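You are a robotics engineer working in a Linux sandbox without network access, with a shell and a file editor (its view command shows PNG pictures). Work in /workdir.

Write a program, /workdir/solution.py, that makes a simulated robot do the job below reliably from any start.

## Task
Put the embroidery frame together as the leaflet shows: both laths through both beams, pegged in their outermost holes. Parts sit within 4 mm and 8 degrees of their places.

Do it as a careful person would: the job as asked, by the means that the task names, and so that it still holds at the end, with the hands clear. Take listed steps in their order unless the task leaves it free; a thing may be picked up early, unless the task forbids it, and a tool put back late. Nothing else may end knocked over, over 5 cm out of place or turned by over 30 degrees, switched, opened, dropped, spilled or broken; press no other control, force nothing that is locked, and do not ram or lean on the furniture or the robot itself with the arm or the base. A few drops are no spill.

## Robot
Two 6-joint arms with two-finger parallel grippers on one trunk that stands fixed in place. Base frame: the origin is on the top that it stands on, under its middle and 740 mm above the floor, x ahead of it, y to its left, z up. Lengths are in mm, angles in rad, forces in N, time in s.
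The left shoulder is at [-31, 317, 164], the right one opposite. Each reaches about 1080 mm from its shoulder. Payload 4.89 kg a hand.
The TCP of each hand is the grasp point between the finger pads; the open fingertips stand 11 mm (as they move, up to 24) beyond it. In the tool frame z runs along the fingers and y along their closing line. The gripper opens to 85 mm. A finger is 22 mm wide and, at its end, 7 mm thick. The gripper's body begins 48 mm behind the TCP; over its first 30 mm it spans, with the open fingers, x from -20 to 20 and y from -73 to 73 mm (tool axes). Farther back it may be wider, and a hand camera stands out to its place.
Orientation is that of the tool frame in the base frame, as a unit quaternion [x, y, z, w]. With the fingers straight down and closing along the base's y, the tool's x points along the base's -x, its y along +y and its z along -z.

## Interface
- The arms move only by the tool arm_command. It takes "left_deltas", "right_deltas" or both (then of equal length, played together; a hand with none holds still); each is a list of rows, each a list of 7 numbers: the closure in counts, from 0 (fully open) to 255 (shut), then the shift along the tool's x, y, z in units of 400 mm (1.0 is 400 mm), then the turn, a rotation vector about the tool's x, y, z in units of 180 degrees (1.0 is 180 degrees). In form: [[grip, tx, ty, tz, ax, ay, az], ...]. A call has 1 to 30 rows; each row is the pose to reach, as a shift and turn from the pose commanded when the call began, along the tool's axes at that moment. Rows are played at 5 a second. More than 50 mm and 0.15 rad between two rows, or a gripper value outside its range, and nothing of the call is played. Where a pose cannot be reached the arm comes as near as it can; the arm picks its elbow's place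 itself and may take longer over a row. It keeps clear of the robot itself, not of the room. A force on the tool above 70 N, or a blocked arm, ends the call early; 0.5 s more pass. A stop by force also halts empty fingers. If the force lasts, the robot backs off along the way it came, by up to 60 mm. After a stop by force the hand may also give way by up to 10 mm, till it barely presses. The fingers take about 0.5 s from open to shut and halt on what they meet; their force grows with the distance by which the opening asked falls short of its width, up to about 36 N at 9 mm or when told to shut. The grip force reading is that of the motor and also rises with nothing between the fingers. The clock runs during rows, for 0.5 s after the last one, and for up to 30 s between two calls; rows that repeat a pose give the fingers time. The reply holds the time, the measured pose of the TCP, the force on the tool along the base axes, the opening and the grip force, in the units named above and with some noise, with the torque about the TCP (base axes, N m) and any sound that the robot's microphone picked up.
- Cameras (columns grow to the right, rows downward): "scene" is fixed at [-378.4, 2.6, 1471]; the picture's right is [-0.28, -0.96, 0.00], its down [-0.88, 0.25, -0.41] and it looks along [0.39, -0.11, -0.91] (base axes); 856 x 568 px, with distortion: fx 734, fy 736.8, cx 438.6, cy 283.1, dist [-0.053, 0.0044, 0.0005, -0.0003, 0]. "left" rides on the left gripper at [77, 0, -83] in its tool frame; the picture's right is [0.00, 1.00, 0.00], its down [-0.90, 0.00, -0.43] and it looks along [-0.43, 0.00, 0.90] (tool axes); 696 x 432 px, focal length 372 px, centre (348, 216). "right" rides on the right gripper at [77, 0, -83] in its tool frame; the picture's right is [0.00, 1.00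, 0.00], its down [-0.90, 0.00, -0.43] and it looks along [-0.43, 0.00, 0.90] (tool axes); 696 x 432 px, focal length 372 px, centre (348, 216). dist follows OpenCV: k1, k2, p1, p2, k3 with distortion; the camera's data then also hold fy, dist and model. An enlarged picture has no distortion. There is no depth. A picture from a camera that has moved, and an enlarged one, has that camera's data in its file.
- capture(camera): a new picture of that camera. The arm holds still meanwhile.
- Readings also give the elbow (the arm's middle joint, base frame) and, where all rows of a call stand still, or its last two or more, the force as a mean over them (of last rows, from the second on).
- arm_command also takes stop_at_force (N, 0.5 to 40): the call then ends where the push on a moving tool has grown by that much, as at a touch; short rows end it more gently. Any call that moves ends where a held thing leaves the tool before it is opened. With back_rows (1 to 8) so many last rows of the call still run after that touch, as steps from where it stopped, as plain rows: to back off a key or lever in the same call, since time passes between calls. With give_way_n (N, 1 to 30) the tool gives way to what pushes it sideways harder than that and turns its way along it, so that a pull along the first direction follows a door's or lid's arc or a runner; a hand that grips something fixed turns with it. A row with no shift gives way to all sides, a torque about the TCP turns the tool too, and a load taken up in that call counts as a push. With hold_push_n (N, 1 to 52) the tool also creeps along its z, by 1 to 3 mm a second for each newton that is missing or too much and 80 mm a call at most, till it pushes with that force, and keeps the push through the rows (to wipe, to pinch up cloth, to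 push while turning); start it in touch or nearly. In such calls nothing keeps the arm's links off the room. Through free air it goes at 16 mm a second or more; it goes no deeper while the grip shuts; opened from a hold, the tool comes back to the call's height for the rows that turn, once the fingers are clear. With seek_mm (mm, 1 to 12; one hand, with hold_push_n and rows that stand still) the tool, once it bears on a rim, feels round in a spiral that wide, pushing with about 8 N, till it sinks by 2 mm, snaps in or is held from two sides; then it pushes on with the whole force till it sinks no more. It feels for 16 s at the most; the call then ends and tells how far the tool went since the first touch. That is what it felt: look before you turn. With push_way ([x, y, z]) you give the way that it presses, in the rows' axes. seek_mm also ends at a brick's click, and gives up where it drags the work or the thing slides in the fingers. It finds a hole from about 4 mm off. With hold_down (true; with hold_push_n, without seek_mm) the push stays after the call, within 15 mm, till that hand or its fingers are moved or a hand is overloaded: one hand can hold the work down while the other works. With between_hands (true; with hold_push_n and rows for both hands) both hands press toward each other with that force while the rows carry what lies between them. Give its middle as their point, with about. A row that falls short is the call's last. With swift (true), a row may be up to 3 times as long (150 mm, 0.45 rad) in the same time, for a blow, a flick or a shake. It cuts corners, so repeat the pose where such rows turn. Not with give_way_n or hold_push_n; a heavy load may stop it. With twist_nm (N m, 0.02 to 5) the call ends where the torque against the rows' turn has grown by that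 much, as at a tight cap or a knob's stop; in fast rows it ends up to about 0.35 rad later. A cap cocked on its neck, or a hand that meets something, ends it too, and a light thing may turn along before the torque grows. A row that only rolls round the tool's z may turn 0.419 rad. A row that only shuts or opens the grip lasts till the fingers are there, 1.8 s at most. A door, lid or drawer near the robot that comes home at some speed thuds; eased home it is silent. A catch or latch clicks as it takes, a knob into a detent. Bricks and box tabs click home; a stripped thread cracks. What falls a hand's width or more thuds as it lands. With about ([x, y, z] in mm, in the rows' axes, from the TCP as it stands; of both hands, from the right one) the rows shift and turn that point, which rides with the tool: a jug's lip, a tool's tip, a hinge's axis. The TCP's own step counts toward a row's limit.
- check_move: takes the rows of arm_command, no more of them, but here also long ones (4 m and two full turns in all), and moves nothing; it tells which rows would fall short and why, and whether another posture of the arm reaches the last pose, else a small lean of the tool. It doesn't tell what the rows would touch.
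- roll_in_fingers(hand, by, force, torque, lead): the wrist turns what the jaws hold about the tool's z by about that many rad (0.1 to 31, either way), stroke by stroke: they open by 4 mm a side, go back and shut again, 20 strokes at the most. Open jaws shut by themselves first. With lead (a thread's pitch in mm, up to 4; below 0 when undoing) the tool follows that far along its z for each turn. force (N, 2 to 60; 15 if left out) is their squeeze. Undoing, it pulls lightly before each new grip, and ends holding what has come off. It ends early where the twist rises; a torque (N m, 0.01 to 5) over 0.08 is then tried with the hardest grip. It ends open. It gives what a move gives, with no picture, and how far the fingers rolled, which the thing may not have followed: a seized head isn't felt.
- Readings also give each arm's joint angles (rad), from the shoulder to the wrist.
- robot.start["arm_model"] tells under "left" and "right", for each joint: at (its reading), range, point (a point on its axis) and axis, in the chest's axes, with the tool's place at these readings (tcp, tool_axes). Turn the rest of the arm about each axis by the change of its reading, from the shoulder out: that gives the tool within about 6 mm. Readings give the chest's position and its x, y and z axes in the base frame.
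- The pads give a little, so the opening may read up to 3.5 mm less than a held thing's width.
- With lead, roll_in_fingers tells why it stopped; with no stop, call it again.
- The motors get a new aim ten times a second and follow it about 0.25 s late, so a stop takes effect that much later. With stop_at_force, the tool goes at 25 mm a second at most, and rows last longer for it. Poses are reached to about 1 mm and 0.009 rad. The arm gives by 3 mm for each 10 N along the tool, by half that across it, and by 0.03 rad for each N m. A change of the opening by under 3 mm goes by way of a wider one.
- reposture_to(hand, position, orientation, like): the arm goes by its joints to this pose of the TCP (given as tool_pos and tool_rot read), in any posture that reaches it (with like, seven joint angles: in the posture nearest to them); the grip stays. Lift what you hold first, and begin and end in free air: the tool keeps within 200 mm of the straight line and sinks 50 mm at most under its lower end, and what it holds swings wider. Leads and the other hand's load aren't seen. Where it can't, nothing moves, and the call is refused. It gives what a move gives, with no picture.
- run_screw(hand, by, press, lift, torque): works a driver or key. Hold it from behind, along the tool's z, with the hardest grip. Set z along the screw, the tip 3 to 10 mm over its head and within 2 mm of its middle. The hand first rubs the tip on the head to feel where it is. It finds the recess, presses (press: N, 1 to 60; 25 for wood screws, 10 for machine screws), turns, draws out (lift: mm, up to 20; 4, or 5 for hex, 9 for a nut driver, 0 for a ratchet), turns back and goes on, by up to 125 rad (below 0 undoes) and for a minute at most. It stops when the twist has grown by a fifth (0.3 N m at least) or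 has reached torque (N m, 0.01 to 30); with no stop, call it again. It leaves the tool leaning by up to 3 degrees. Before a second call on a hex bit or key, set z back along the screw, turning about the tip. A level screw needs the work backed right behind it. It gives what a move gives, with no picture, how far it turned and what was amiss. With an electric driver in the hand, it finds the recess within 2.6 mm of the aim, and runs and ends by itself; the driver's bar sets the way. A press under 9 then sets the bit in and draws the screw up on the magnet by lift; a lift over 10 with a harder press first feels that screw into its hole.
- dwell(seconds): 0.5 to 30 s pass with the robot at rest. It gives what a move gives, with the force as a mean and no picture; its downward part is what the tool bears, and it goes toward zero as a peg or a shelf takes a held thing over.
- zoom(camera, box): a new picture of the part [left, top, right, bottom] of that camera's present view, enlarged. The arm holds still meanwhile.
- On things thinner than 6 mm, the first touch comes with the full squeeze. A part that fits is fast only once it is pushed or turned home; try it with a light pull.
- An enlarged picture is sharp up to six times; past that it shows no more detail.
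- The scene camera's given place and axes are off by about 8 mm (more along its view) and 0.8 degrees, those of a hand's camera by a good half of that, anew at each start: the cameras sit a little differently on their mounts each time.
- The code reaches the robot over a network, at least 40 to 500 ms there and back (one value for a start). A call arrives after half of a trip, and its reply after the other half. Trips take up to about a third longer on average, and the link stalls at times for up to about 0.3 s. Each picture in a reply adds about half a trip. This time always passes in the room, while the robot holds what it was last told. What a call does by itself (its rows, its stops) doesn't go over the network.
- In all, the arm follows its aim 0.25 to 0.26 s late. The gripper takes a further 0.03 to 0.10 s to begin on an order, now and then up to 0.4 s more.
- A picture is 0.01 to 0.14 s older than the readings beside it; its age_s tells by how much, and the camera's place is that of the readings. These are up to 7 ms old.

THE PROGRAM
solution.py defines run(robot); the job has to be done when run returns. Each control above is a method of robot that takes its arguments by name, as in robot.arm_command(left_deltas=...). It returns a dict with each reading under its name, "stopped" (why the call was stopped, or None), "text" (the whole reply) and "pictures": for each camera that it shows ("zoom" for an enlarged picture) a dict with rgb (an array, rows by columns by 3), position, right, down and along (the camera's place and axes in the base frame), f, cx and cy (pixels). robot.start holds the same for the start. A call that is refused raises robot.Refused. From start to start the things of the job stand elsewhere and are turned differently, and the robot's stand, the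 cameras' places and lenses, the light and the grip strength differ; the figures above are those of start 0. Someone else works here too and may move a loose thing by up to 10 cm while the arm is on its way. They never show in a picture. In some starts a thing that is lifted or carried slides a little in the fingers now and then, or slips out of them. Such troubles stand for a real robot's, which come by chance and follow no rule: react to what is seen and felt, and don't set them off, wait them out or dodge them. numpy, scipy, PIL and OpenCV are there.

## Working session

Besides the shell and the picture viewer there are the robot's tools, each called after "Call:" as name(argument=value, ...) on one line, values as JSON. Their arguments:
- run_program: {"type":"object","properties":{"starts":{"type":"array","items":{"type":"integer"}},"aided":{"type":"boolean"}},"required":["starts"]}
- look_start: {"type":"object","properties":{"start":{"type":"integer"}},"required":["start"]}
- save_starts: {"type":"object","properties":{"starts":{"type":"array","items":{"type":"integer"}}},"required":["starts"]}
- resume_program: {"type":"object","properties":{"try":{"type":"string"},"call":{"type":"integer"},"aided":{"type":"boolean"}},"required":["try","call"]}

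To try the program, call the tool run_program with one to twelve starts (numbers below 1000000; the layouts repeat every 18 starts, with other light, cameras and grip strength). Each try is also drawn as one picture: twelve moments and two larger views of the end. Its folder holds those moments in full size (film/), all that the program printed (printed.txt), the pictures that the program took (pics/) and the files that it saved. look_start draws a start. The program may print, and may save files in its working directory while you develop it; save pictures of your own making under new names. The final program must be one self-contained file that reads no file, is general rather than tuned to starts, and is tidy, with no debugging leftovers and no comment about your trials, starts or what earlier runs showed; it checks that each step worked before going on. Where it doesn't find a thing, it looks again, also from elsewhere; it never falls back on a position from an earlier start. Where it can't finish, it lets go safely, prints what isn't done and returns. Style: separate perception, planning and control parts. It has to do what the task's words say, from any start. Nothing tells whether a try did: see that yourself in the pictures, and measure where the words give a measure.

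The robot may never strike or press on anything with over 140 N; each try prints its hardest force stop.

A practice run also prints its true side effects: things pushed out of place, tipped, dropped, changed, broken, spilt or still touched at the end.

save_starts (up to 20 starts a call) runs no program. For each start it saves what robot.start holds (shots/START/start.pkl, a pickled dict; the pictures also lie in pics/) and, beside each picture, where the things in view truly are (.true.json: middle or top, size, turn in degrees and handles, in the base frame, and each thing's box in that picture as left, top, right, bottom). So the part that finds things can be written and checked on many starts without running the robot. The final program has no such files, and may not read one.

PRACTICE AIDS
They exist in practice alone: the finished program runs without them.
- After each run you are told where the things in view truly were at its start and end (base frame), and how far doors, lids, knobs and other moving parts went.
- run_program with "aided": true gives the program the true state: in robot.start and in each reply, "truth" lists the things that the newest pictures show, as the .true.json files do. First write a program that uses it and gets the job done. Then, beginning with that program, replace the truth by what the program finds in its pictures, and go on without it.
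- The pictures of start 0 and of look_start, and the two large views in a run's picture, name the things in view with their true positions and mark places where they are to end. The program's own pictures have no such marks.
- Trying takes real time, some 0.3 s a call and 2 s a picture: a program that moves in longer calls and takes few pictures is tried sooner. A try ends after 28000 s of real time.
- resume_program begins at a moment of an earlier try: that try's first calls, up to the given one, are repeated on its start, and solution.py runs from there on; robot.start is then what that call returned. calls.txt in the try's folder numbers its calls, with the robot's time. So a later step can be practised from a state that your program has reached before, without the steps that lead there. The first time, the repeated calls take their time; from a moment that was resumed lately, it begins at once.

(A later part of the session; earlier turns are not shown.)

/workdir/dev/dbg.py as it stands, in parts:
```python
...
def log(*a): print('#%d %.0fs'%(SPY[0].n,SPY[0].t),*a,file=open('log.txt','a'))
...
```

```bash
cd /workdir && cat > dev/sp.sh <<'E'
#!/bin/sh
# the spreading of one run, one entry per look
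grep " frame \| grip \|MARK\|TROUBLE\|STOP.*\] \[" /workdir/runs/$1/log.txt | awk '/MARK 5/{on=1} on' | sed 's/ z26.0//g; s/\([0-9]\.[0-9]\)[0-9]*/\1/g; s/  */ /g' | cut -d'<' -f1 | cut -d' ' -f1,3- | cut -c1-100
E
chmod +x dev/sp.sh; dev/sp.sh 056_start212 | head -70; for r in runs/056*; do echo $r $(grep -c " frame " $r/log.txt) $(grep -c " stroke " $r/log.txt) $(grep -c " held " $r/log.txt) $(grep -c dragged $r/log.txt); done
```

```text
#193 MARK 5
#195 frame (138.2 196.5 -0.1d) (137.8 228.5 -0.0d) rel [ 0.4 -32.0] [130.0 129.4] 
#206 frame (138.5 196.4 -0.1d) (138.2 254.2 0.3d) rel [ -0.0 -57.7] [104.3 104.6 ] 
#223 frame (138.5 196.4 -0.1d) (137.2 289.5 -0.0d) rel [ 1.4 -93.1] [70.9 69.4] 
#239 frame (136.8 176.5 -0.2d) (137.0 289.7 -0.0d) rel [ -0.1 -113.2] [50.8 48.4] 
#248 grip [41.9 219.1 28.1 | 89.4 0.0 0.0]
#256 frame (135.0 188.3 -2.9d) (135.9 297.1 -3.5d) rel [ 5.6 -108.6] [56.4 62.2 ] 
#274 frame (134.7 188.5 -2.8d) (137.3 290.2 0.0d) rel [ -2.6 -101.7] [57.7 76.3] 
#290 frame (137.6 180.3 -0.0d) (137.4 290.5 -0.0d) rel [ 0.2 -110.1] [54.3 63.7] 
#297 grip [232.9 224.0 28.1 | -89.7 0.0 0.0]
#305 frame (137.4 180.2 -0.0d) (137.3 290.6 0.0d) rel [ 0.0 -110.3] [77.5 63.7] 
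#320 frame (137.4 166.1 0.0d) (137.4 290.2 0.0d) rel [ -0.0 -124.1] [63.8 50. ] 
#328 grip [42.5 214.6 28.1 | 90.2 0.0 0.0]
#336 frame (137.5 169.3 -1.4d) (137.3 290.9 -0.3d) rel [ 0.8 -121.5] [64.3 75.7 ] 
#352 frame (136.7 154.8 -0.2d) (137.1 291.1 -0.3d) rel [ 0.4 -136.3] [51.3 59.5] 
#358 grip [231.6 209.6 28.1 | -90.2 0.0 0.0]
#366 frame (136.2 154.9 -0.2d) (137.2 291.4 -0.1d) rel [ -0.6 -136.5] [76.0 59.5] 
#383 frame (138.5 145.2 -0.2d) (137.4 291.9 -0.1d) rel [ 1.3 -146.6] [66.6 49.9] 
#391 grip [42.7 205.3 28.1 | -89.7 0.0 0.0]
#399 frame (138.6 145.3 -0.4d) (137.9 291.9 -0.3d) rel [ 1.6 -146.6] [66.7 75.7] 
#416 frame (135.6 127.8 -0.4d) (137.6 292.0 -0.4d) rel [ -0.8 -164.2] [50.4 59.3 ] 
#423 grip [231.3 195.9 28.1 | -90.8 0.0 0.0]
#431 frame (136.0 128.3 -0.3d) (138.4 292.4 -0.2d) rel [ -1.7 -164.1] [76.5 59.3] 
#447 frame (138.2 118.3 -0.0d) (138.2 292.5 -0.2d) rel [ 0.7 -174.2] [68.6 50.0] 
#455 grip [43.0 192.2 28.1 | -90.1 0.0 0.0]
#463 frame (137.3 126.6 -2.1d) (138.4 310.0 -3.3d) rel [ 9.5 -183.1] [68.2 53.7] 
#482 frame (137.2 126.6 -2.1d) (137.0 289.7 0.0d) rel [ -0.1 -163.1] [81.2 77.1] 
#496 frame (137.1 109.4 0.1d) (137.0 289.6 0.1d) rel [ -0.2 -180.2 ] [68.5 59.7] 
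#503 grip [42.0 187.7 28.1 | -90.1 0.0 0.0]
#511 frame (135.9 126.7 -2.5d) (136.9 301.4 -2.5d) rel [ 6.7 -174.5] [73.6 66.6] 
#531 frame (135.9 126.4 -2.4d) (136.6 289.2 0.1d) rel [ -1.1 -162.8] [79.7 79.8] 
#548 frame (137.1 109.1 -0.0d) (136.7 289.2 0.1d) rel [ -0.0 -180.1 ] [70.0 62.9] 
#554 grip [42.1 189.1 28.1 | -89.9 0.0 0.0]
#562 frame (135.5 111.9 -1.3d) (135.2 291.9 -0.9d) rel [ 3.3 -179.9] [69.8 79.3 ] 
#578 frame (132.2 111.3 -0.8d) (135.2 291.8 -0.9d) rel [ 0.1 -180.6 ] [69.4 78.5] 
#585 grip [229.0 193.3 28.1 | -90.9 0.0 0.0]
#593 frame (133.0 111.5 -0.7d) (135.3 291.8 -1.0d) rel [ 0.8 -180.2] [83.0 78.5] 
#600 grip [39.1 200.8 28.1 | -90.6 0.0 0.0]
#608 frame (133.0 111.5 -0.7d) (135.3 291.8 -1.0d) rel [ 0.8 -180.3] [83.0 82.9] 
#608 MARK 6
#612 frame (132.8 111.6 -0.6d) (135.1 291.9 -1.0d) rel [ 0.8 -180.3] [83.0 83.0] 
#634 MARK 7
#639 frame (133.0 111.4 -0.7d) (134.5 291.2 -1.3d) rel [ 2.6 -179.7] [83.2 83.1] 
#655 frame (130.3 111.0 -1.6d) (134.5 290.9 -1.3d) rel [ -0.1 -179.9] [82.2 84.1] 
#678 MARK 8
#727 MARK 9
#753 MARK 10
runs/056_start200 21 12 12 1
runs/056_start201 19 12 10 1
runs/056_start204 21 15 10 1
runs/056_start205 21 13 10 1
runs/056_start210 0 0 0 0
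runs/056_start211 24 13 12 1
runs/056_start212 30 14 18 1
runs/056_start213 20 11 12 1
```

```bash
cd /workdir; ls; ls runs | tail -30; wc -l src/*.py; cat mk.sh; cat dev/final.py
```

```text
dev
mk.sh
pics
runs
shots
solution.py
src
start0
summ.py
051_start103
051_start104
051_start105
051_start106
051_start107
051_start113
051_start114
052_start10
053_start10
054_start198
054_start199
054_start200
054_start201
054_start202
054_start203
054_start204
054_start205
054_start206
054_start207
054_start208
054_start209
055_start199
056_start200
056_start201
056_start204
056_start205
056_start210
056_start211
056_start212
056_start213
  125 src/a_head.py
  448 src/b_perception.py
  413 src/c_planning.py
  162 src/d_control.py
  522 src/e_job.py
 1670 total
#!/bin/sh
# development build; ./mk.sh RUN CALL FILE builds a resume script
cd /workdir; cat src/a_head.py src/b_perception.py src/c_planning.py src/d_control.py src/e_job.py dev/dbg.py > solution.py
if [ -n "$1" ]; then echo "STATE=$(grep "^($2," runs/$1/marks.txt | tail -1)" >> solution.py; cat $3 >> solution.py; fi
python -c "import solution"
"""builds the final file: sources without the development lines"""
import re,sys
t=''.join(open('/workdir/src/'+f).read() for f in ('a_head.py','b_perception.py','c_planning.py','d_control.py','e_job.py'))
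L=[l for l in t.split('\n') if not l.strip().startswith('log(') and not l.endswith('# DEV')]
t='\n'.join(L); open('/workdir/solution.py','w').write(t)
for i,l in enumerate(L,1):
    if len(l)>120: print('long',i,len(l))
import ast,collections
tree=ast.parse(t); used=collections.Counter(re.findall(r'[A-Za-z_]\w*',t))
for n in ast.walk(tree):
    if isinstance(n,(ast.FunctionDef,ast.ClassDef)) and used[n.name]<2 and n.name not in('run',): print('unused',n.name)
    if isinstance(n,ast.Name) and isinstance(n.ctx,ast.Store) and used[n.id]<2: print('unused',n.id)
print(len(L),'lines')
```

```bash
cd /workdir; cat src/a_head.py src/b_perception.py
```

```text
"""Puts the embroidery frame together: two beams, two laths, four pegs."""
from dataclasses import dataclass
from itertools import islice, product

import cv2
import numpy as np
from scipy import ndimage
from scipy.cluster.hierarchy import fclusterdata
from scipy.optimize import least_squares
from scipy.spatial.distance import pdist
from scipy.spatial.transform import Rotation

# Sizes of the parts, in mm.
BEAM_LENGTH, BEAM_WIDTH, BEAM_HEIGHT = 260.0, 32.0, 26.0
LABEL_LENGTH, LABEL_WIDTH, LABEL_THICKNESS = 150.0, 22.0, 0.5
BARE_ENDS = np.arange(78.0, 86), np.arange(110.0, 124)
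SLOT_OFFSET, SLOT_Z = 95.0, 13.0
LATH_LENGTH, LATH_WIDTH, LATH_THICKNESS = 250.0, 20.0, 8.0
LATH_HOLES = np.array([-90.0, -60.0, -30.0, 30.0, 60.0, 90.0])
OUTER_HOLE, HOLE_RADIUS = 90.0, 3.3
PEG_RADIUS, PEG_HEAD, PEG_SHAFT = 7.5, 19.0, 24.0
TIP_TO_HEAD = PEG_SHAFT + PEG_HEAD / 2
SHAFT_RIMS = np.array([(0.0, 1.0), (4.0, 2.9), (PEG_SHAFT, 2.9)])  # distance from the tip, radius
HEAD_RIMS = np.array([(PEG_SHAFT, PEG_RADIUS), (40.0, PEG_RADIUS), (PEG_SHAFT + PEG_HEAD, 4.0)])
LATH_TOP_ON_BOARD, BLOCK_TOP = 28.0, 34.0
LATH_TOP_IN_SLOT = 16.0
PEG_PLACES, LATH_PLACES = np.array([-75.0, -25.0, 25.0, 75.0]), (58.0, 110.0)
UP = np.array([0.0, 0.0, 1.0])


def unit(angle):
    return np.array([np.cos(angle), np.sin(angle)])


def wrap(angle, period=2 * np.pi):
    return (angle + period / 2) % period - period / 2


def circle(count):
    return unit(np.arange(count) * 2 * np.pi / count).T


def at_height(xy, z):
    xy = np.asarray(xy, float)
    return np.concatenate([xy, np.full(xy.shape[:-1] + (1,), float(z))], -1)


@dataclass
class Bar:
    """Where a long, level thing lies: its middle, the way of its length and the height of its top."""
    centre: np.ndarray
    angle: float
    top: float = BEAM_HEIGHT

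    @property
    def along(self):
        return unit(self.angle)

    @property
    def across(self):
        return unit(self.angle + np.pi / 2)

    def point(self, along, across=0.0):
        return self.centre + np.multiply.outer(along, self.along) + np.multiply.outer(across, self.across)

    def local(self, xy):
        return (np.asarray(xy)[..., :2] - self.centre) @ np.array([self.along, self.across]).T

    def facing(self, angle):
        """The same bar, with the end nearer to that way taken as its front."""
        return Bar(self.centre, angle + wrap(self.angle - angle, np.pi), self.top)

    def shifted(self, along=0.0, across=0.0):
        return Bar(self.point(along, across), self.angle, self.top)

    def lifted_to(self, top):
        return Bar(self.centre, self.angle, top)


@dataclass
class Block:
    """The block on the board that holds the pegs: where it lies, and the places of its pegs and its empty holes."""
    bar: Bar
    pegs: list
    holes: list


@dataclass
class Rod:
    """A lath or a peg anywhere in space: its tip, and the way that the tip points."""
    tip: np.ndarray
    way: np.ndarray

    @classmethod
    def of(cls, lath):
        """A level lath, with its rear end taken as the tip."""
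        return cls(at_height(lath.point(-LATH_LENGTH / 2), lath.top - LATH_THICKNESS / 2), at_height(-lath.along, 0))

    @property
    def heading(self):
        return np.arctan2(self.way[1], self.way[0])

    @property
    def rise(self):
        return np.arcsin(self.way[2])

    def behind(self, distance):
        return self.tip - np.multiply.outer(distance, self.way)

    def rings(self, rims):
        """Points on circles round the rod, each given by its distance from the tip and its radius."""
        level = at_height(unit(self.heading + np.pi / 2), 0)
        ring = circle(40) @ np.array([level, np.cross(self.way, level)])
        return np.concatenate([self.behind(distance) + radius * ring for distance, radius in rims])

    def facing(self, angle):
        """The same lath, with the end nearer to that way taken as its tip."""
        return self if self.way[:2] @ unit(angle) > 0 else Rod(self.behind(LATH_LENGTH), -self.way)

    def changed(self, values):
        """The rod moved by three values in mm and turned about its tip by two in hundredths of a radian."""
        rise = self.rise + values[4] / 100
        return Rod(self.tip + values[:3], at_height(np.cos(rise) * unit(self.heading + values[3] / 100), np.sin(rise)))


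# ---------------------------------------------------------------- perception

class Camera:
    """What has been learnt about a hand camera: the error of its mount and its colour cast."""

    def __init__(self, picture, tool_position):
        axes = np.array([picture[k] for k in ("right", "down", "along")])
        self.from_tool = axes @ (np.array(picture["position"]) - tool_position)
        self.mount = np.zeros(6)
        self.cast = None


class View:
    """One picture, with maps of its brightness and colour and the geometry to measure in it."""

    def __init__(self, picture, camera, tool_position):
        self.camera = camera
        self.f, self.centre = picture["f"], np.array([picture["cx"], picture["cy"]], float)
        self.given_axes = Rotation.from_matrix(np.array([picture[k] for k in ("right", "down", "along")]).T)
        self.given_position = np.array(tool_position, float) + self.given_axes.apply(camera.from_tool)
        rgb = self.undistorted(picture).astype(np.float32)
        levels = np.log(rgb + 8)
        if camera.cast is None:
            camera.cast = np.median(levels - levels[..., 1:2], axis=(0, 1))
        red, green, blue = np.moveaxis(np.minimum(levels - camera.cast, np.log(255 + 8) - camera.cast.max()), 2, 0)
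        self.grey = rgb.mean(2)
        self.light = np.log(self.grey + 8)
        self.red, self.yellow = red - green, green - blue

    def undistorted(self, picture):
        rgb = np.asarray(picture["rgb"])
        if not np.any(picture.get("dist", 0)):
            return rgb
        pinhole = np.array([[self.f, 0, self.centre[0]], [0, self.f, self.centre[1]], [0, 0, 1]])
        lens = pinhole.copy()
        lens[1, 1] = picture.get("fy", self.f)
        return cv2.undistort(rgb, lens, np.array(picture["dist"], float), None, pinhole)

    def pose(self, mount=None):
        mount = self.camera.mount if mount is None else mount
        axes = self.given_axes * Rotation.from_rotvec(mount[3:])
        return self.given_position + self.given_axes.apply(mount[:3]), axes.as_matrix()

    def project(self, points, mount=None):
        position, axes = self.pose(mount)
        seen = (points - position) @ axes
        return self.f * seen[..., :2] / np.maximum(seen[..., 2:], 1.0) + self.centre

    def on_plane(self, pixels, z, mount=None):
        position, axes = self.pose(mount)
        rays = at_height((pixels - self.centre) / self.f, 1.0) @ axes.T
        return (position + rays * (z - position[2]) / rays[..., 2:])[..., :2]

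    def pixels_per_mm(self, point):
        position, axes = self.pose()
        return self.f / max((point - position) @ axes[:, 2], 1.0)

    @staticmethod
    def at_pixels(channel, pixels):
        """Values between the pixels; nan outside the picture."""
        return ndimage.map_coordinates(channel, [pixels[..., 1], pixels[..., 0]], order=1, cval=np.nan)

    def sample(self, channel, xy, z):
        return self.at_pixels(channel, self.project(at_height(xy, z)))


def grid(area):
    """Points 1 mm apart over (x from, x to, y from, y to)."""
    xs, ys = np.arange(area[0], area[1]), np.arange(area[2], area[3])
    return np.stack(np.meshgrid(xs, ys, indexing="ij"), -1).astype(float)


def around(xy, reach):
    return xy[0] - reach, xy[0] + reach, xy[1] - reach, xy[1] + reach


def mean_seen(values, least=0.3):
    """Mean of the values that lie in the picture; nan if these are too few."""
    seen = np.isfinite(values)
    return values[seen].mean() if seen.mean() >= least else np.nan


def edge_offsets(channel, pixels, normals, reach):
    """How far along each normal the channel falls most steeply, and by how much it falls there."""
    step = max(0.25, reach / 24)
    offsets = np.arange(-reach - 4 * step, reach + 4.1 * step, step)
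    profiles = View.at_pixels(channel, pixels[:, None] + offsets[:, None] * normals[:, None])
    inside = np.isfinite(profiles).all(1)
    fall = -ndimage.gaussian_filter1d(np.nan_to_num(profiles), 0.7 / step, order=1, axis=1, mode="nearest") / step
    peak = np.argmax(fall[:, 2:-2], 1) + 2
    before, top, after = (fall[np.arange(len(peak)), peak + k] for k in (-1, 0, 1))
    real = inside & (top > before) & (top >= after) & (top > 0)
    fine = 0.5 * (before - after) / np.minimum(before - 2 * top + after, -1e-9)
    return offsets[peak] + np.clip(fine, -1, 1) * step, np.where(real, top, 0.0)


def fit_outline(channel, outline, guess, reaches):
    """Lays an outline on the edges where the channel falls outward.

    outline(values) gives pixels and their outward normals. Returns the values, how much wider than
    the outline the edges lie (pixels) and which of the points found an edge that agrees.
    """
    values, swell, agree = np.array(guess, float), 0.0, None
    for reach in reaches:
        pixels, normals = outline(values)
        offsets, strength = edge_offsets(channel, pixels, normals, reach)
        usable = strength > 0.15 * np.percentile(strength, 80)
        if usable.sum() < len(values) + 4:
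            return values, swell, np.zeros(len(pixels), bool)
        slopes = [((outline(values + d)[0] - pixels) * normals).sum(1) / 1e-3 for d in np.eye(len(values)) * 1e-3]
        system = np.column_stack(slopes + [np.ones(len(pixels))])
        weights = usable.astype(float)
        for scale in np.geomspace(reach, max(0.35, reach / 8), 6):
            weighted = system * weights[:, None]
            change = np.linalg.solve(weighted.T @ system + 1e-2 * np.eye(system.shape[1]), weighted.T @ offsets)
            misses = offsets - system @ change
            weights = usable / (1 + (misses / scale) ** 2) ** 2
        values, swell = values + change[:-1], change[-1]
        agree = usable & (np.abs(misses) < max(0.8, reach / 4))
    return values, swell, agree


def flat_outline(view, points, normals, z):
    """Pixels and normals in the picture of an outline that lies level at that height."""
    pixels = view.project(at_height(points, z))
    tangents = view.project(at_height(points + 0.1 * normals[:, ::-1] * [-1, 1], z)) - pixels
    outward = view.project(at_height(points + 0.1 * normals, z)) - pixels
    turned = tangents[:, ::-1] * [1, -1]
    turned *= np.sign((turned * outward).sum(1))[:, None]
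    return pixels, turned / np.maximum(np.linalg.norm(turned, axis=1), 1e-9)[:, None]


def measure_hole(view, xy, z, contrast=0.2):
    """The middle of the hole near xy, or None if no whole hole shows there that much darker than its rim."""
    ring, scale = circle(28), view.pixels_per_mm(at_height(xy, z))
    centre, swell, agree = fit_outline(
        -view.grey, lambda c: flat_outline(view, c + HOLE_RADIUS * ring, ring, z), xy,
        [max(2.0, 2.2 * scale), max(1.5, 1.2 * scale)])
    depth = np.median(view.sample(view.light, centre + 5.5 * ring, z)) - np.median(
        view.sample(view.light, centre + 1.5 * ring, z))
    good = agree.mean() > 0.7 and abs(swell / scale) < 0.9 and depth > contrast and np.linalg.norm(centre - xy) < 3.5
    return centre if good else None


def find_holes(view, z, area, contrast=0.2):
    """Middles of all round dark spots of a hole's size on that level."""
    points = grid(area)
    light = ndimage.gaussian_filter(np.nan_to_num(view.sample(view.light, points, z)), 1.0)
    rim = np.min([np.roll(light, np.round(6 * d).astype(int), (0, 1)) for d in circle(8)], 0)
    depth = np.where(light > 1, rim - light, 0)
    spots = points[(depth > 1.25 * contrast) & (depth == ndimage.maximum_filter(depth, 9))]
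    holes = [measure_hole(view, spot, z, contrast) for spot in spots]
    return np.array([hole for hole in holes if hole is not None]).reshape(-1, 2)


def label_edges():
    """Points on the edge of a beam's label and their normals, in the beam's own axes."""
    length, width = np.arange(-72, 73, 3.0), np.arange(-8.5, 9, 1.0)
    points, normals = [], []
    for side in (-1, 1):
        points += [(s, side * LABEL_WIDTH / 2) for s in length] + [(side * LABEL_LENGTH / 2, t) for t in width]
        normals += [(0, side)] * len(length) + [(side, 0)] * len(width)
    return np.array(points), np.array(normals, float)


def measure_beam(view, guess):
    """The beam near the guess, by its label; None unless both sides and an end of the label show."""
    points, normals = label_edges()

    def outline(values):
        bar = Bar(values[:2], values[2] / 100)
        return flat_outline(view, bar.point(*points.T), normals @ np.array([bar.along, bar.across]),
                            guess.top + LABEL_THICKNESS)

    scale = view.pixels_per_mm(at_height(guess.centre, guess.top))
    values, swell, agree = fit_outline(view.grey, outline, [*guess.centre, 100 * guess.angle],
                                       [6 * scale, 3 * scale, max(2.0, scale)])
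    beam = Bar(values[:2], values[2] / 100, guess.top)
    sides = min(agree[normals[:, 1] == side].mean() for side in (-1, 1))
    ends = [side for side in (-1, 1) if agree[normals[:, 0] == side].mean() > 0.6]
    if sides < 0.35 or not ends or abs(swell / scale) > 1.2:
        return None
    label = mean_seen(view.sample(view.red, beam.point(np.arange(-70.0, 71, 5)), beam.top))
    wood = [np.fmin(*(mean_seen(view.sample(view.red, beam.point(end * stretch), beam.top)) for stretch in BARE_ENDS))
            for end in ends]
    return beam if max(wood) - label > 0.08 else None


def find_beams(view, area):
    """All beams that lie label up in the area."""
    points = grid(area)
    light = np.nan_to_num(view.sample(view.light, points, BEAM_HEIGHT)).astype(np.float32)
    narrow = cv2.morphologyEx(light, cv2.MORPH_TOPHAT, cv2.getStructuringElement(cv2.MORPH_ELLIPSE, (29, 29)))
    pale = np.nan_to_num(view.sample(view.red, points, BEAM_HEIGHT), nan=1.0) < 0.12
    regions, _ = ndimage.label(ndimage.binary_opening((narrow > 0.2) & pale, np.ones((9, 9))))
    beams = []
    for number, box in enumerate(ndimage.find_objects(regions), 1):
        blob = points[box][regions[box] == number]
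        if not 1000 < len(blob) < 4500:
            continue
        way = np.linalg.eigh(np.cov(blob.T))[1][:, 1]
        bar = Bar(blob.mean(0), np.arctan2(way[1], way[0]))
        extent = bar.local(blob)[:, 0]
        for middle in (extent.min() + LABEL_LENGTH / 2, extent.max() - LABEL_LENGTH / 2):
            beam = measure_beam(view, bar.shifted(middle))
            if beam and all(np.linalg.norm(beam.centre - other.centre) > 20 for other in beams):
                beams.append(beam)
                break
    return beams


def find_two_beams(view, area):
    """The nearer and the farther beam, as seen from the right; None unless both show."""
    beams = [beam.facing(0) for beam in find_beams(view, area)]
    return sorted(beams, key=lambda beam: beam.centre[1]) if len(beams) == 2 else None


def by_its_hole(view, beam, station):
    """The beam placed by the hole at that distance from its middle, if that shows."""
    hole = measure_hole(view, beam.point(station), BEAM_HEIGHT)
    return beam if hole is None else Bar(hole, beam.angle).shifted(-station)


def bar_through(holes, stations, top):
    """The level bar that has these holes at these distances from its middle."""
    way = np.polyfit(stations, holes, 1)[0]
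    angle = np.arctan2(way[1], way[0])
    return Bar(holes.mean(0) - stations.mean() * unit(angle), angle, top)


def measure_lath(view, guess, beams):
    """The lath near the guess, by those of its holes that lie clear of the beams; None unless three of them show."""
    holes = find_holes(view, guess.top, around(guess.centre, LATH_LENGTH / 2))
    along, across = guess.local(holes).T
    offsets = np.abs(along[:, None] - LATH_HOLES)
    clear = np.all([np.abs(beam.local(holes)[:, 1]) > BEAM_WIDTH / 2 + 2 for beam in beams], 0)
    near = clear & (offsets.min(1) < 14) & (np.abs(across) < 14)
    if near.sum() < 3:
        return None
    return bar_through(holes[near], LATH_HOLES[offsets.argmin(1)[near]], guess.top)


def by_its_end(view, guess):
    """The lath placed by where its colour gives way to the table's, near the front end of the guess; or None."""
    shifts, across = np.meshgrid(np.arange(-65.0, 66), np.arange(-9.0, 10))
    strip = np.nan_to_num(view.sample(view.red, guess.point(LATH_LENGTH / 2 + shifts, across), guess.top), nan=1.0)
    colour = ndimage.median_filter(np.minimum(np.percentile(strip, 75, axis=0), 0.18), 15, mode="nearest")
    fall = colour[:-8] - colour[8:]
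    return guess.shifted(shifts[0, 4 + np.argmax(fall)]) if fall.max() > 0.1 else None


def find_laths(view, top, area, least=5, leeway=0.05):
    """All laths with their top at about that height; the leeway is how far their holes' spacing may seem off."""
    holes = find_holes(view, top, area)
    apart = np.linalg.norm(holes[:, None] - holes, axis=2)
    laths = []
    for first, second in np.argwhere(np.abs(apart / 60 - 1) < leeway):
        for station in (30.0, -30.0):
            expected = holes[first] + np.outer(LATH_HOLES - station, holes[second] - holes[first]) / 60
            misses = np.linalg.norm(expected[:, None] - holes, axis=2)
            hit = misses.min(1) < 2 + 0.03 * np.abs(LATH_HOLES - station)
            if hit.sum() >= least:
                laths.append((hit.sum(), bar_through(holes[misses.argmin(1)[hit]], LATH_HOLES[hit], top)))
    kept = []
    for _, lath in sorted(laths, key=lambda entry: -entry[0]):
        if not any(abs(other.local(lath.centre)[1]) < 8 and abs(wrap(other.angle - lath.angle, np.pi)) < 0.1
                   for other in kept):
            kept.append(lath)
    return kept


def locate_lath(view, guess, firmness=1.0):
    """The lath near the guess, in space, or None. The firmness is how far the guess's direction is trusted."""
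    def holes_of(values):
        return guess.changed(values).behind(LATH_HOLES + LATH_LENGTH / 2) + UP * LATH_THICKNESS / 2

    expected = holes_of(np.zeros(5))
    level = expected[:, 2].mean()
    found = find_holes(view, level, around(expected.mean(0), LATH_LENGTH / 2), contrast=0.07)
    offsets = found[:, None] - view.on_plane(view.project(expected), level)
    apart = np.linalg.norm(offsets, axis=2) + 2 * np.abs(offsets @ unit(guess.heading + np.pi / 2))
    near = apart.min(1) < 14
    if near.sum() < 2:
        return None
    pixels, which = view.project(at_height(found[near], level)), apart.argmin(1)[near]
    doubt = np.array([0.01, 0.01, 0.02, 0.1 * firmness, 0.25 * firmness])
    fit = least_squares(lambda v: np.append(view.project(holes_of(v)[which]) - pixels, doubt * v), np.zeros(5))
    return guess.changed(fit.x) if np.abs(fit.fun[:-5]).max() < 1.8 else None


def locate_laths(view, area):
    """All laths that show their holes, however high and at whatever slope they lie."""
    laths = [locate_lath(view, Rod.of(lath), 0.1) for lath in find_laths(view, 18.0, area, 4, 0.12)]
    return [lath for lath in laths if lath is not None]


def hull_outline(view, points):
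    """The silhouette of the convex body that these points span: pixels and their outward normals."""
    pixels, normals = view.project(points), circle(48)
    return pixels[np.argmax(normals @ pixels.T, 1)], normals


def upright_peg(xy, floor):
    return Rod(at_height(xy, floor - PEG_SHAFT), -UP)


def measure_peg(view, xy, floor):
    """Where the peg near xy stands in a hole on that level, or None."""
    scale = view.pixels_per_mm(at_height(xy, floor + PEG_HEAD))
    centre, swell, agree = fit_outline(
        view.yellow, lambda c: hull_outline(view, upright_peg(c, floor).rings(HEAD_RIMS)), xy,
        [2.8 * scale, 2 * scale, max(2.0, scale)])
    return centre if agree.mean() > 0.6 and abs(swell / scale) < 1.3 else None


def brass_spots(view, z, area, known=()):
    """Brass-coloured spots as thick as a peg's head, but for the known heads: (place on that level, its pixels)."""
    with_glints = ndimage.binary_fill_holes(ndimage.binary_dilation(view.yellow > 0.5, iterations=3))
    brass = ndimage.binary_erosion(with_glints, iterations=3)
    regions, _ = ndimage.label(brass)
    depth = ndimage.distance_transform_edt(brass)
    spots = []
    for number in np.flatnonzero(np.bincount(regions.ravel())[1:] > 100) + 1:
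        inside = regions == number
        deepest = depth[inside].max()
        place = view.on_plane(np.argwhere(inside & (depth > 0.7 * deepest)).mean(0)[::-1], z)
        scale = view.pixels_per_mm(at_height(place, z))
        sized = 5 < deepest / scale < 10.5 and inside.sum() / scale ** 2 < 800
        new = all(np.linalg.norm(view.on_plane(view.project(head), z) - place) > 12 for head in known)
        if sized and new and area[0] < place[0] < area[1] and area[2] < place[1] < area[3]:
            spots.append((place, inside))
    return spots


def find_pegs(view, floor, area):
    """All pegs that stand in holes on that level."""
    pegs = [measure_peg(view, place, floor) for place, _ in brass_spots(view, floor + PEG_HEAD / 2, area)]
    return [peg for peg in pegs if peg is not None]


def find_block(view, area):
    """The block, by the row of its pegs and empty holes; None unless all four of them show."""
    pegs = find_pegs(view, BLOCK_TOP, area)
    marks = np.reshape([*pegs, *find_holes(view, BLOCK_TOP, area)], (-1, 2))
    for ends in np.argwhere(np.abs(np.linalg.norm(marks[:, None] - marks, axis=2) - np.ptp(PEG_PLACES)) < 3):
        bar = bar_through(marks[ends], PEG_PLACES[[0, -1]], BLOCK_TOP)
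        misses = np.linalg.norm(bar.point(PEG_PLACES)[:, None] - marks, axis=2)
        if bar.along[0] > 0 and misses.min(1).max() < 3:
            row = misses.argmin(1)
            return Block(bar, list(marks[row[row < len(pegs)]]), list(marks[row[row >= len(pegs)]]))
    return None


def outside_of_peg(view, pixels, peg):
    """How far these pixels lie outside the peg's silhouette."""
    hulls = [hull_outline(view, peg.rings(rims)) for rims in (SHAFT_RIMS, HEAD_RIMS)]
    return np.minimum(*((pixels @ normals.T - (edge * normals).sum(1)).max(1) for edge, normals in hulls))


def silhouette(view, core):
    """The pixels round a brass spot, and which of them belong to it once its darker sides are counted."""
    apart = ndimage.distance_transform_edt(~core)
    level = np.clip(np.percentile(view.yellow[(apart > 6) & (apart < 12)], 93) + 0.1, 0.25, 0.5)
    inside = ndimage.binary_fill_holes(ndimage.binary_propagation(core, mask=(view.yellow > level) & (apart < 9)))
    pixels = np.argwhere(apart < 12)[::2]
    return pixels[:, ::-1], inside[tuple(pixels.T)]


def locate_peg(views, near, known):
    """The peg near that place that is none of the known ones, however it lies, by its shape in the views; or None."""
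    seen, rays = [], []
    for view in views:
        spots = brass_spots(view, PEG_RADIUS, around(near, 45), known)
        if spots:
            place, core = min(spots, key=lambda spot: np.linalg.norm(spot[0] - near))
            seen.append((view, *silhouette(view, core)))
            middle = view.project(at_height(place, PEG_RADIUS))
            rays.append([at_height(view.on_plane(middle, z), z) for z in range(6, 56, 2)])
    if len(seen) < 2:
        return None
    head = np.mean(rays, 0)[np.argmin(np.var(rays, 0).sum(1))]

    def peg_of(values):
        way = values[3:6] / np.linalg.norm(values[3:6])
        return Rod(values[:3] + TIP_TO_HEAD * way, way)

    def misses(values, blur):
        peg, swell = peg_of(values), values[6]
        wrong = [0.5 - 0.5 * np.tanh((outside_of_peg(view, pixels, peg) - swell) / blur) - inside
                 for view, pixels, inside in seen]
        sunk = min(0.0, peg.rings([*SHAFT_RIMS, *HEAD_RIMS])[:, 2].min())
        return np.concatenate(wrong + [[3 * sunk, 2 * swell, np.linalg.norm(values[3:6]) / TIP_TO_HEAD - 1]])

    guesses = [np.array([*head, *TIP_TO_HEAD * at_height(np.cos(rise) * way, np.sin(rise)), 0])
               for rise in np.radians([-88, -60, -30, 0, 30, 60, 88]) for way in circle(int(2 + 28 * np.cos(rise)))]
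    guesses.sort(key=lambda guess: np.sum(misses(guess, 2.0) ** 2))
    fits = [least_squares(misses, guess, args=(2.0,), max_nfev=15) for guess in guesses[:5]]
    fit = least_squares(misses, min(fits, key=lambda fit: fit.cost).x, args=(1.0,), max_nfev=20)
    wrong = (np.abs(fit.fun) > 0.5).sum() / sum(inside.sum() for _, _, inside in seen)
    log('peg fit', round(wrong, 2), len(seen), round(fit.x[6],2))
    return peg_of(fit.x) if wrong < 0.35 else None


def hole_sightings(view, area):
    """Rows of pixel and height for every hole that shows in a beam or in a lath on the board."""
    bars = find_beams(view, area) + find_laths(view, LATH_TOP_ON_BOARD, area, leeway=0.14)
    holes = {top: find_holes(view, top, area) for top in {bar.top for bar in bars}}
    points = np.reshape([at_height(hole, bar.top) for bar in bars for hole in holes[bar.top]
                         if (np.abs(bar.local(hole)) < [115, 4]).all()], (-1, 3))
    return np.column_stack([view.project(points), points[:, 2]])


def match_sightings(views, sightings):
    """The places of the holes, and which of them each sighting shows; the mount may be well off to one side."""
    def places_with(shift):
        mount = views[0].camera.mount + np.pad(shift, (0, 4))
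        return np.concatenate([np.column_stack([view.on_plane(rows[:, :2], rows[:, 2:], mount), rows[:, 2]])
                               for view, rows in zip(views, sightings)])

    choices = map(places_with, product(np.arange(-18.0, 19, 3), repeat=2))
    places = max(choices, key=lambda places: np.exp(-pdist(places, "sqeuclidean") / 40).sum())
    which = fclusterdata(places, 14, "distance", method="average") - 1
    return np.array([np.median(places[which == k], 0) for k in range(which.max() + 1)]), which


def calibrate(views, area):
    """Corrects the camera's mount so that the views agree on the holes; gives the misfit in pixels."""
    sightings = [hole_sightings(view, area) for view in views]
    if sum(len(rows) >= 6 for rows in sightings) < 4:
        return np.inf
    places, which = match_sightings(views, sightings)
    seen_in = np.repeat(np.arange(len(views)), list(map(len, sightings)))
    camera, spread = views[0].camera, np.array([15, 15, 15, 0.05, 0.05, 0.05])

    def misses(values):
        points = np.column_stack([values[6:].reshape(-1, 2), places[:, 2]])[which]
        errors = [view.project(points[seen_in == number], values[:6] * spread) - sightings[number][:, :2]
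                  for number, view in enumerate(views)]
        return np.append(np.concatenate(errors), 0.2 * values[:6])

    values = np.append(camera.mount / spread, places[:, :2])
    for loss, scale in (("soft_l1", 2.0), ("cauchy", 0.5)):
        values = least_squares(misses, values, loss=loss, f_scale=scale, x_scale="jac", max_nfev=60).x
    camera.mount = values[:6] * spread
    shared = np.bincount(which)[which] > 1
    return np.percentile(np.linalg.norm(misses(values)[:-6].reshape(-1, 2), axis=1)[shared], 75)
```

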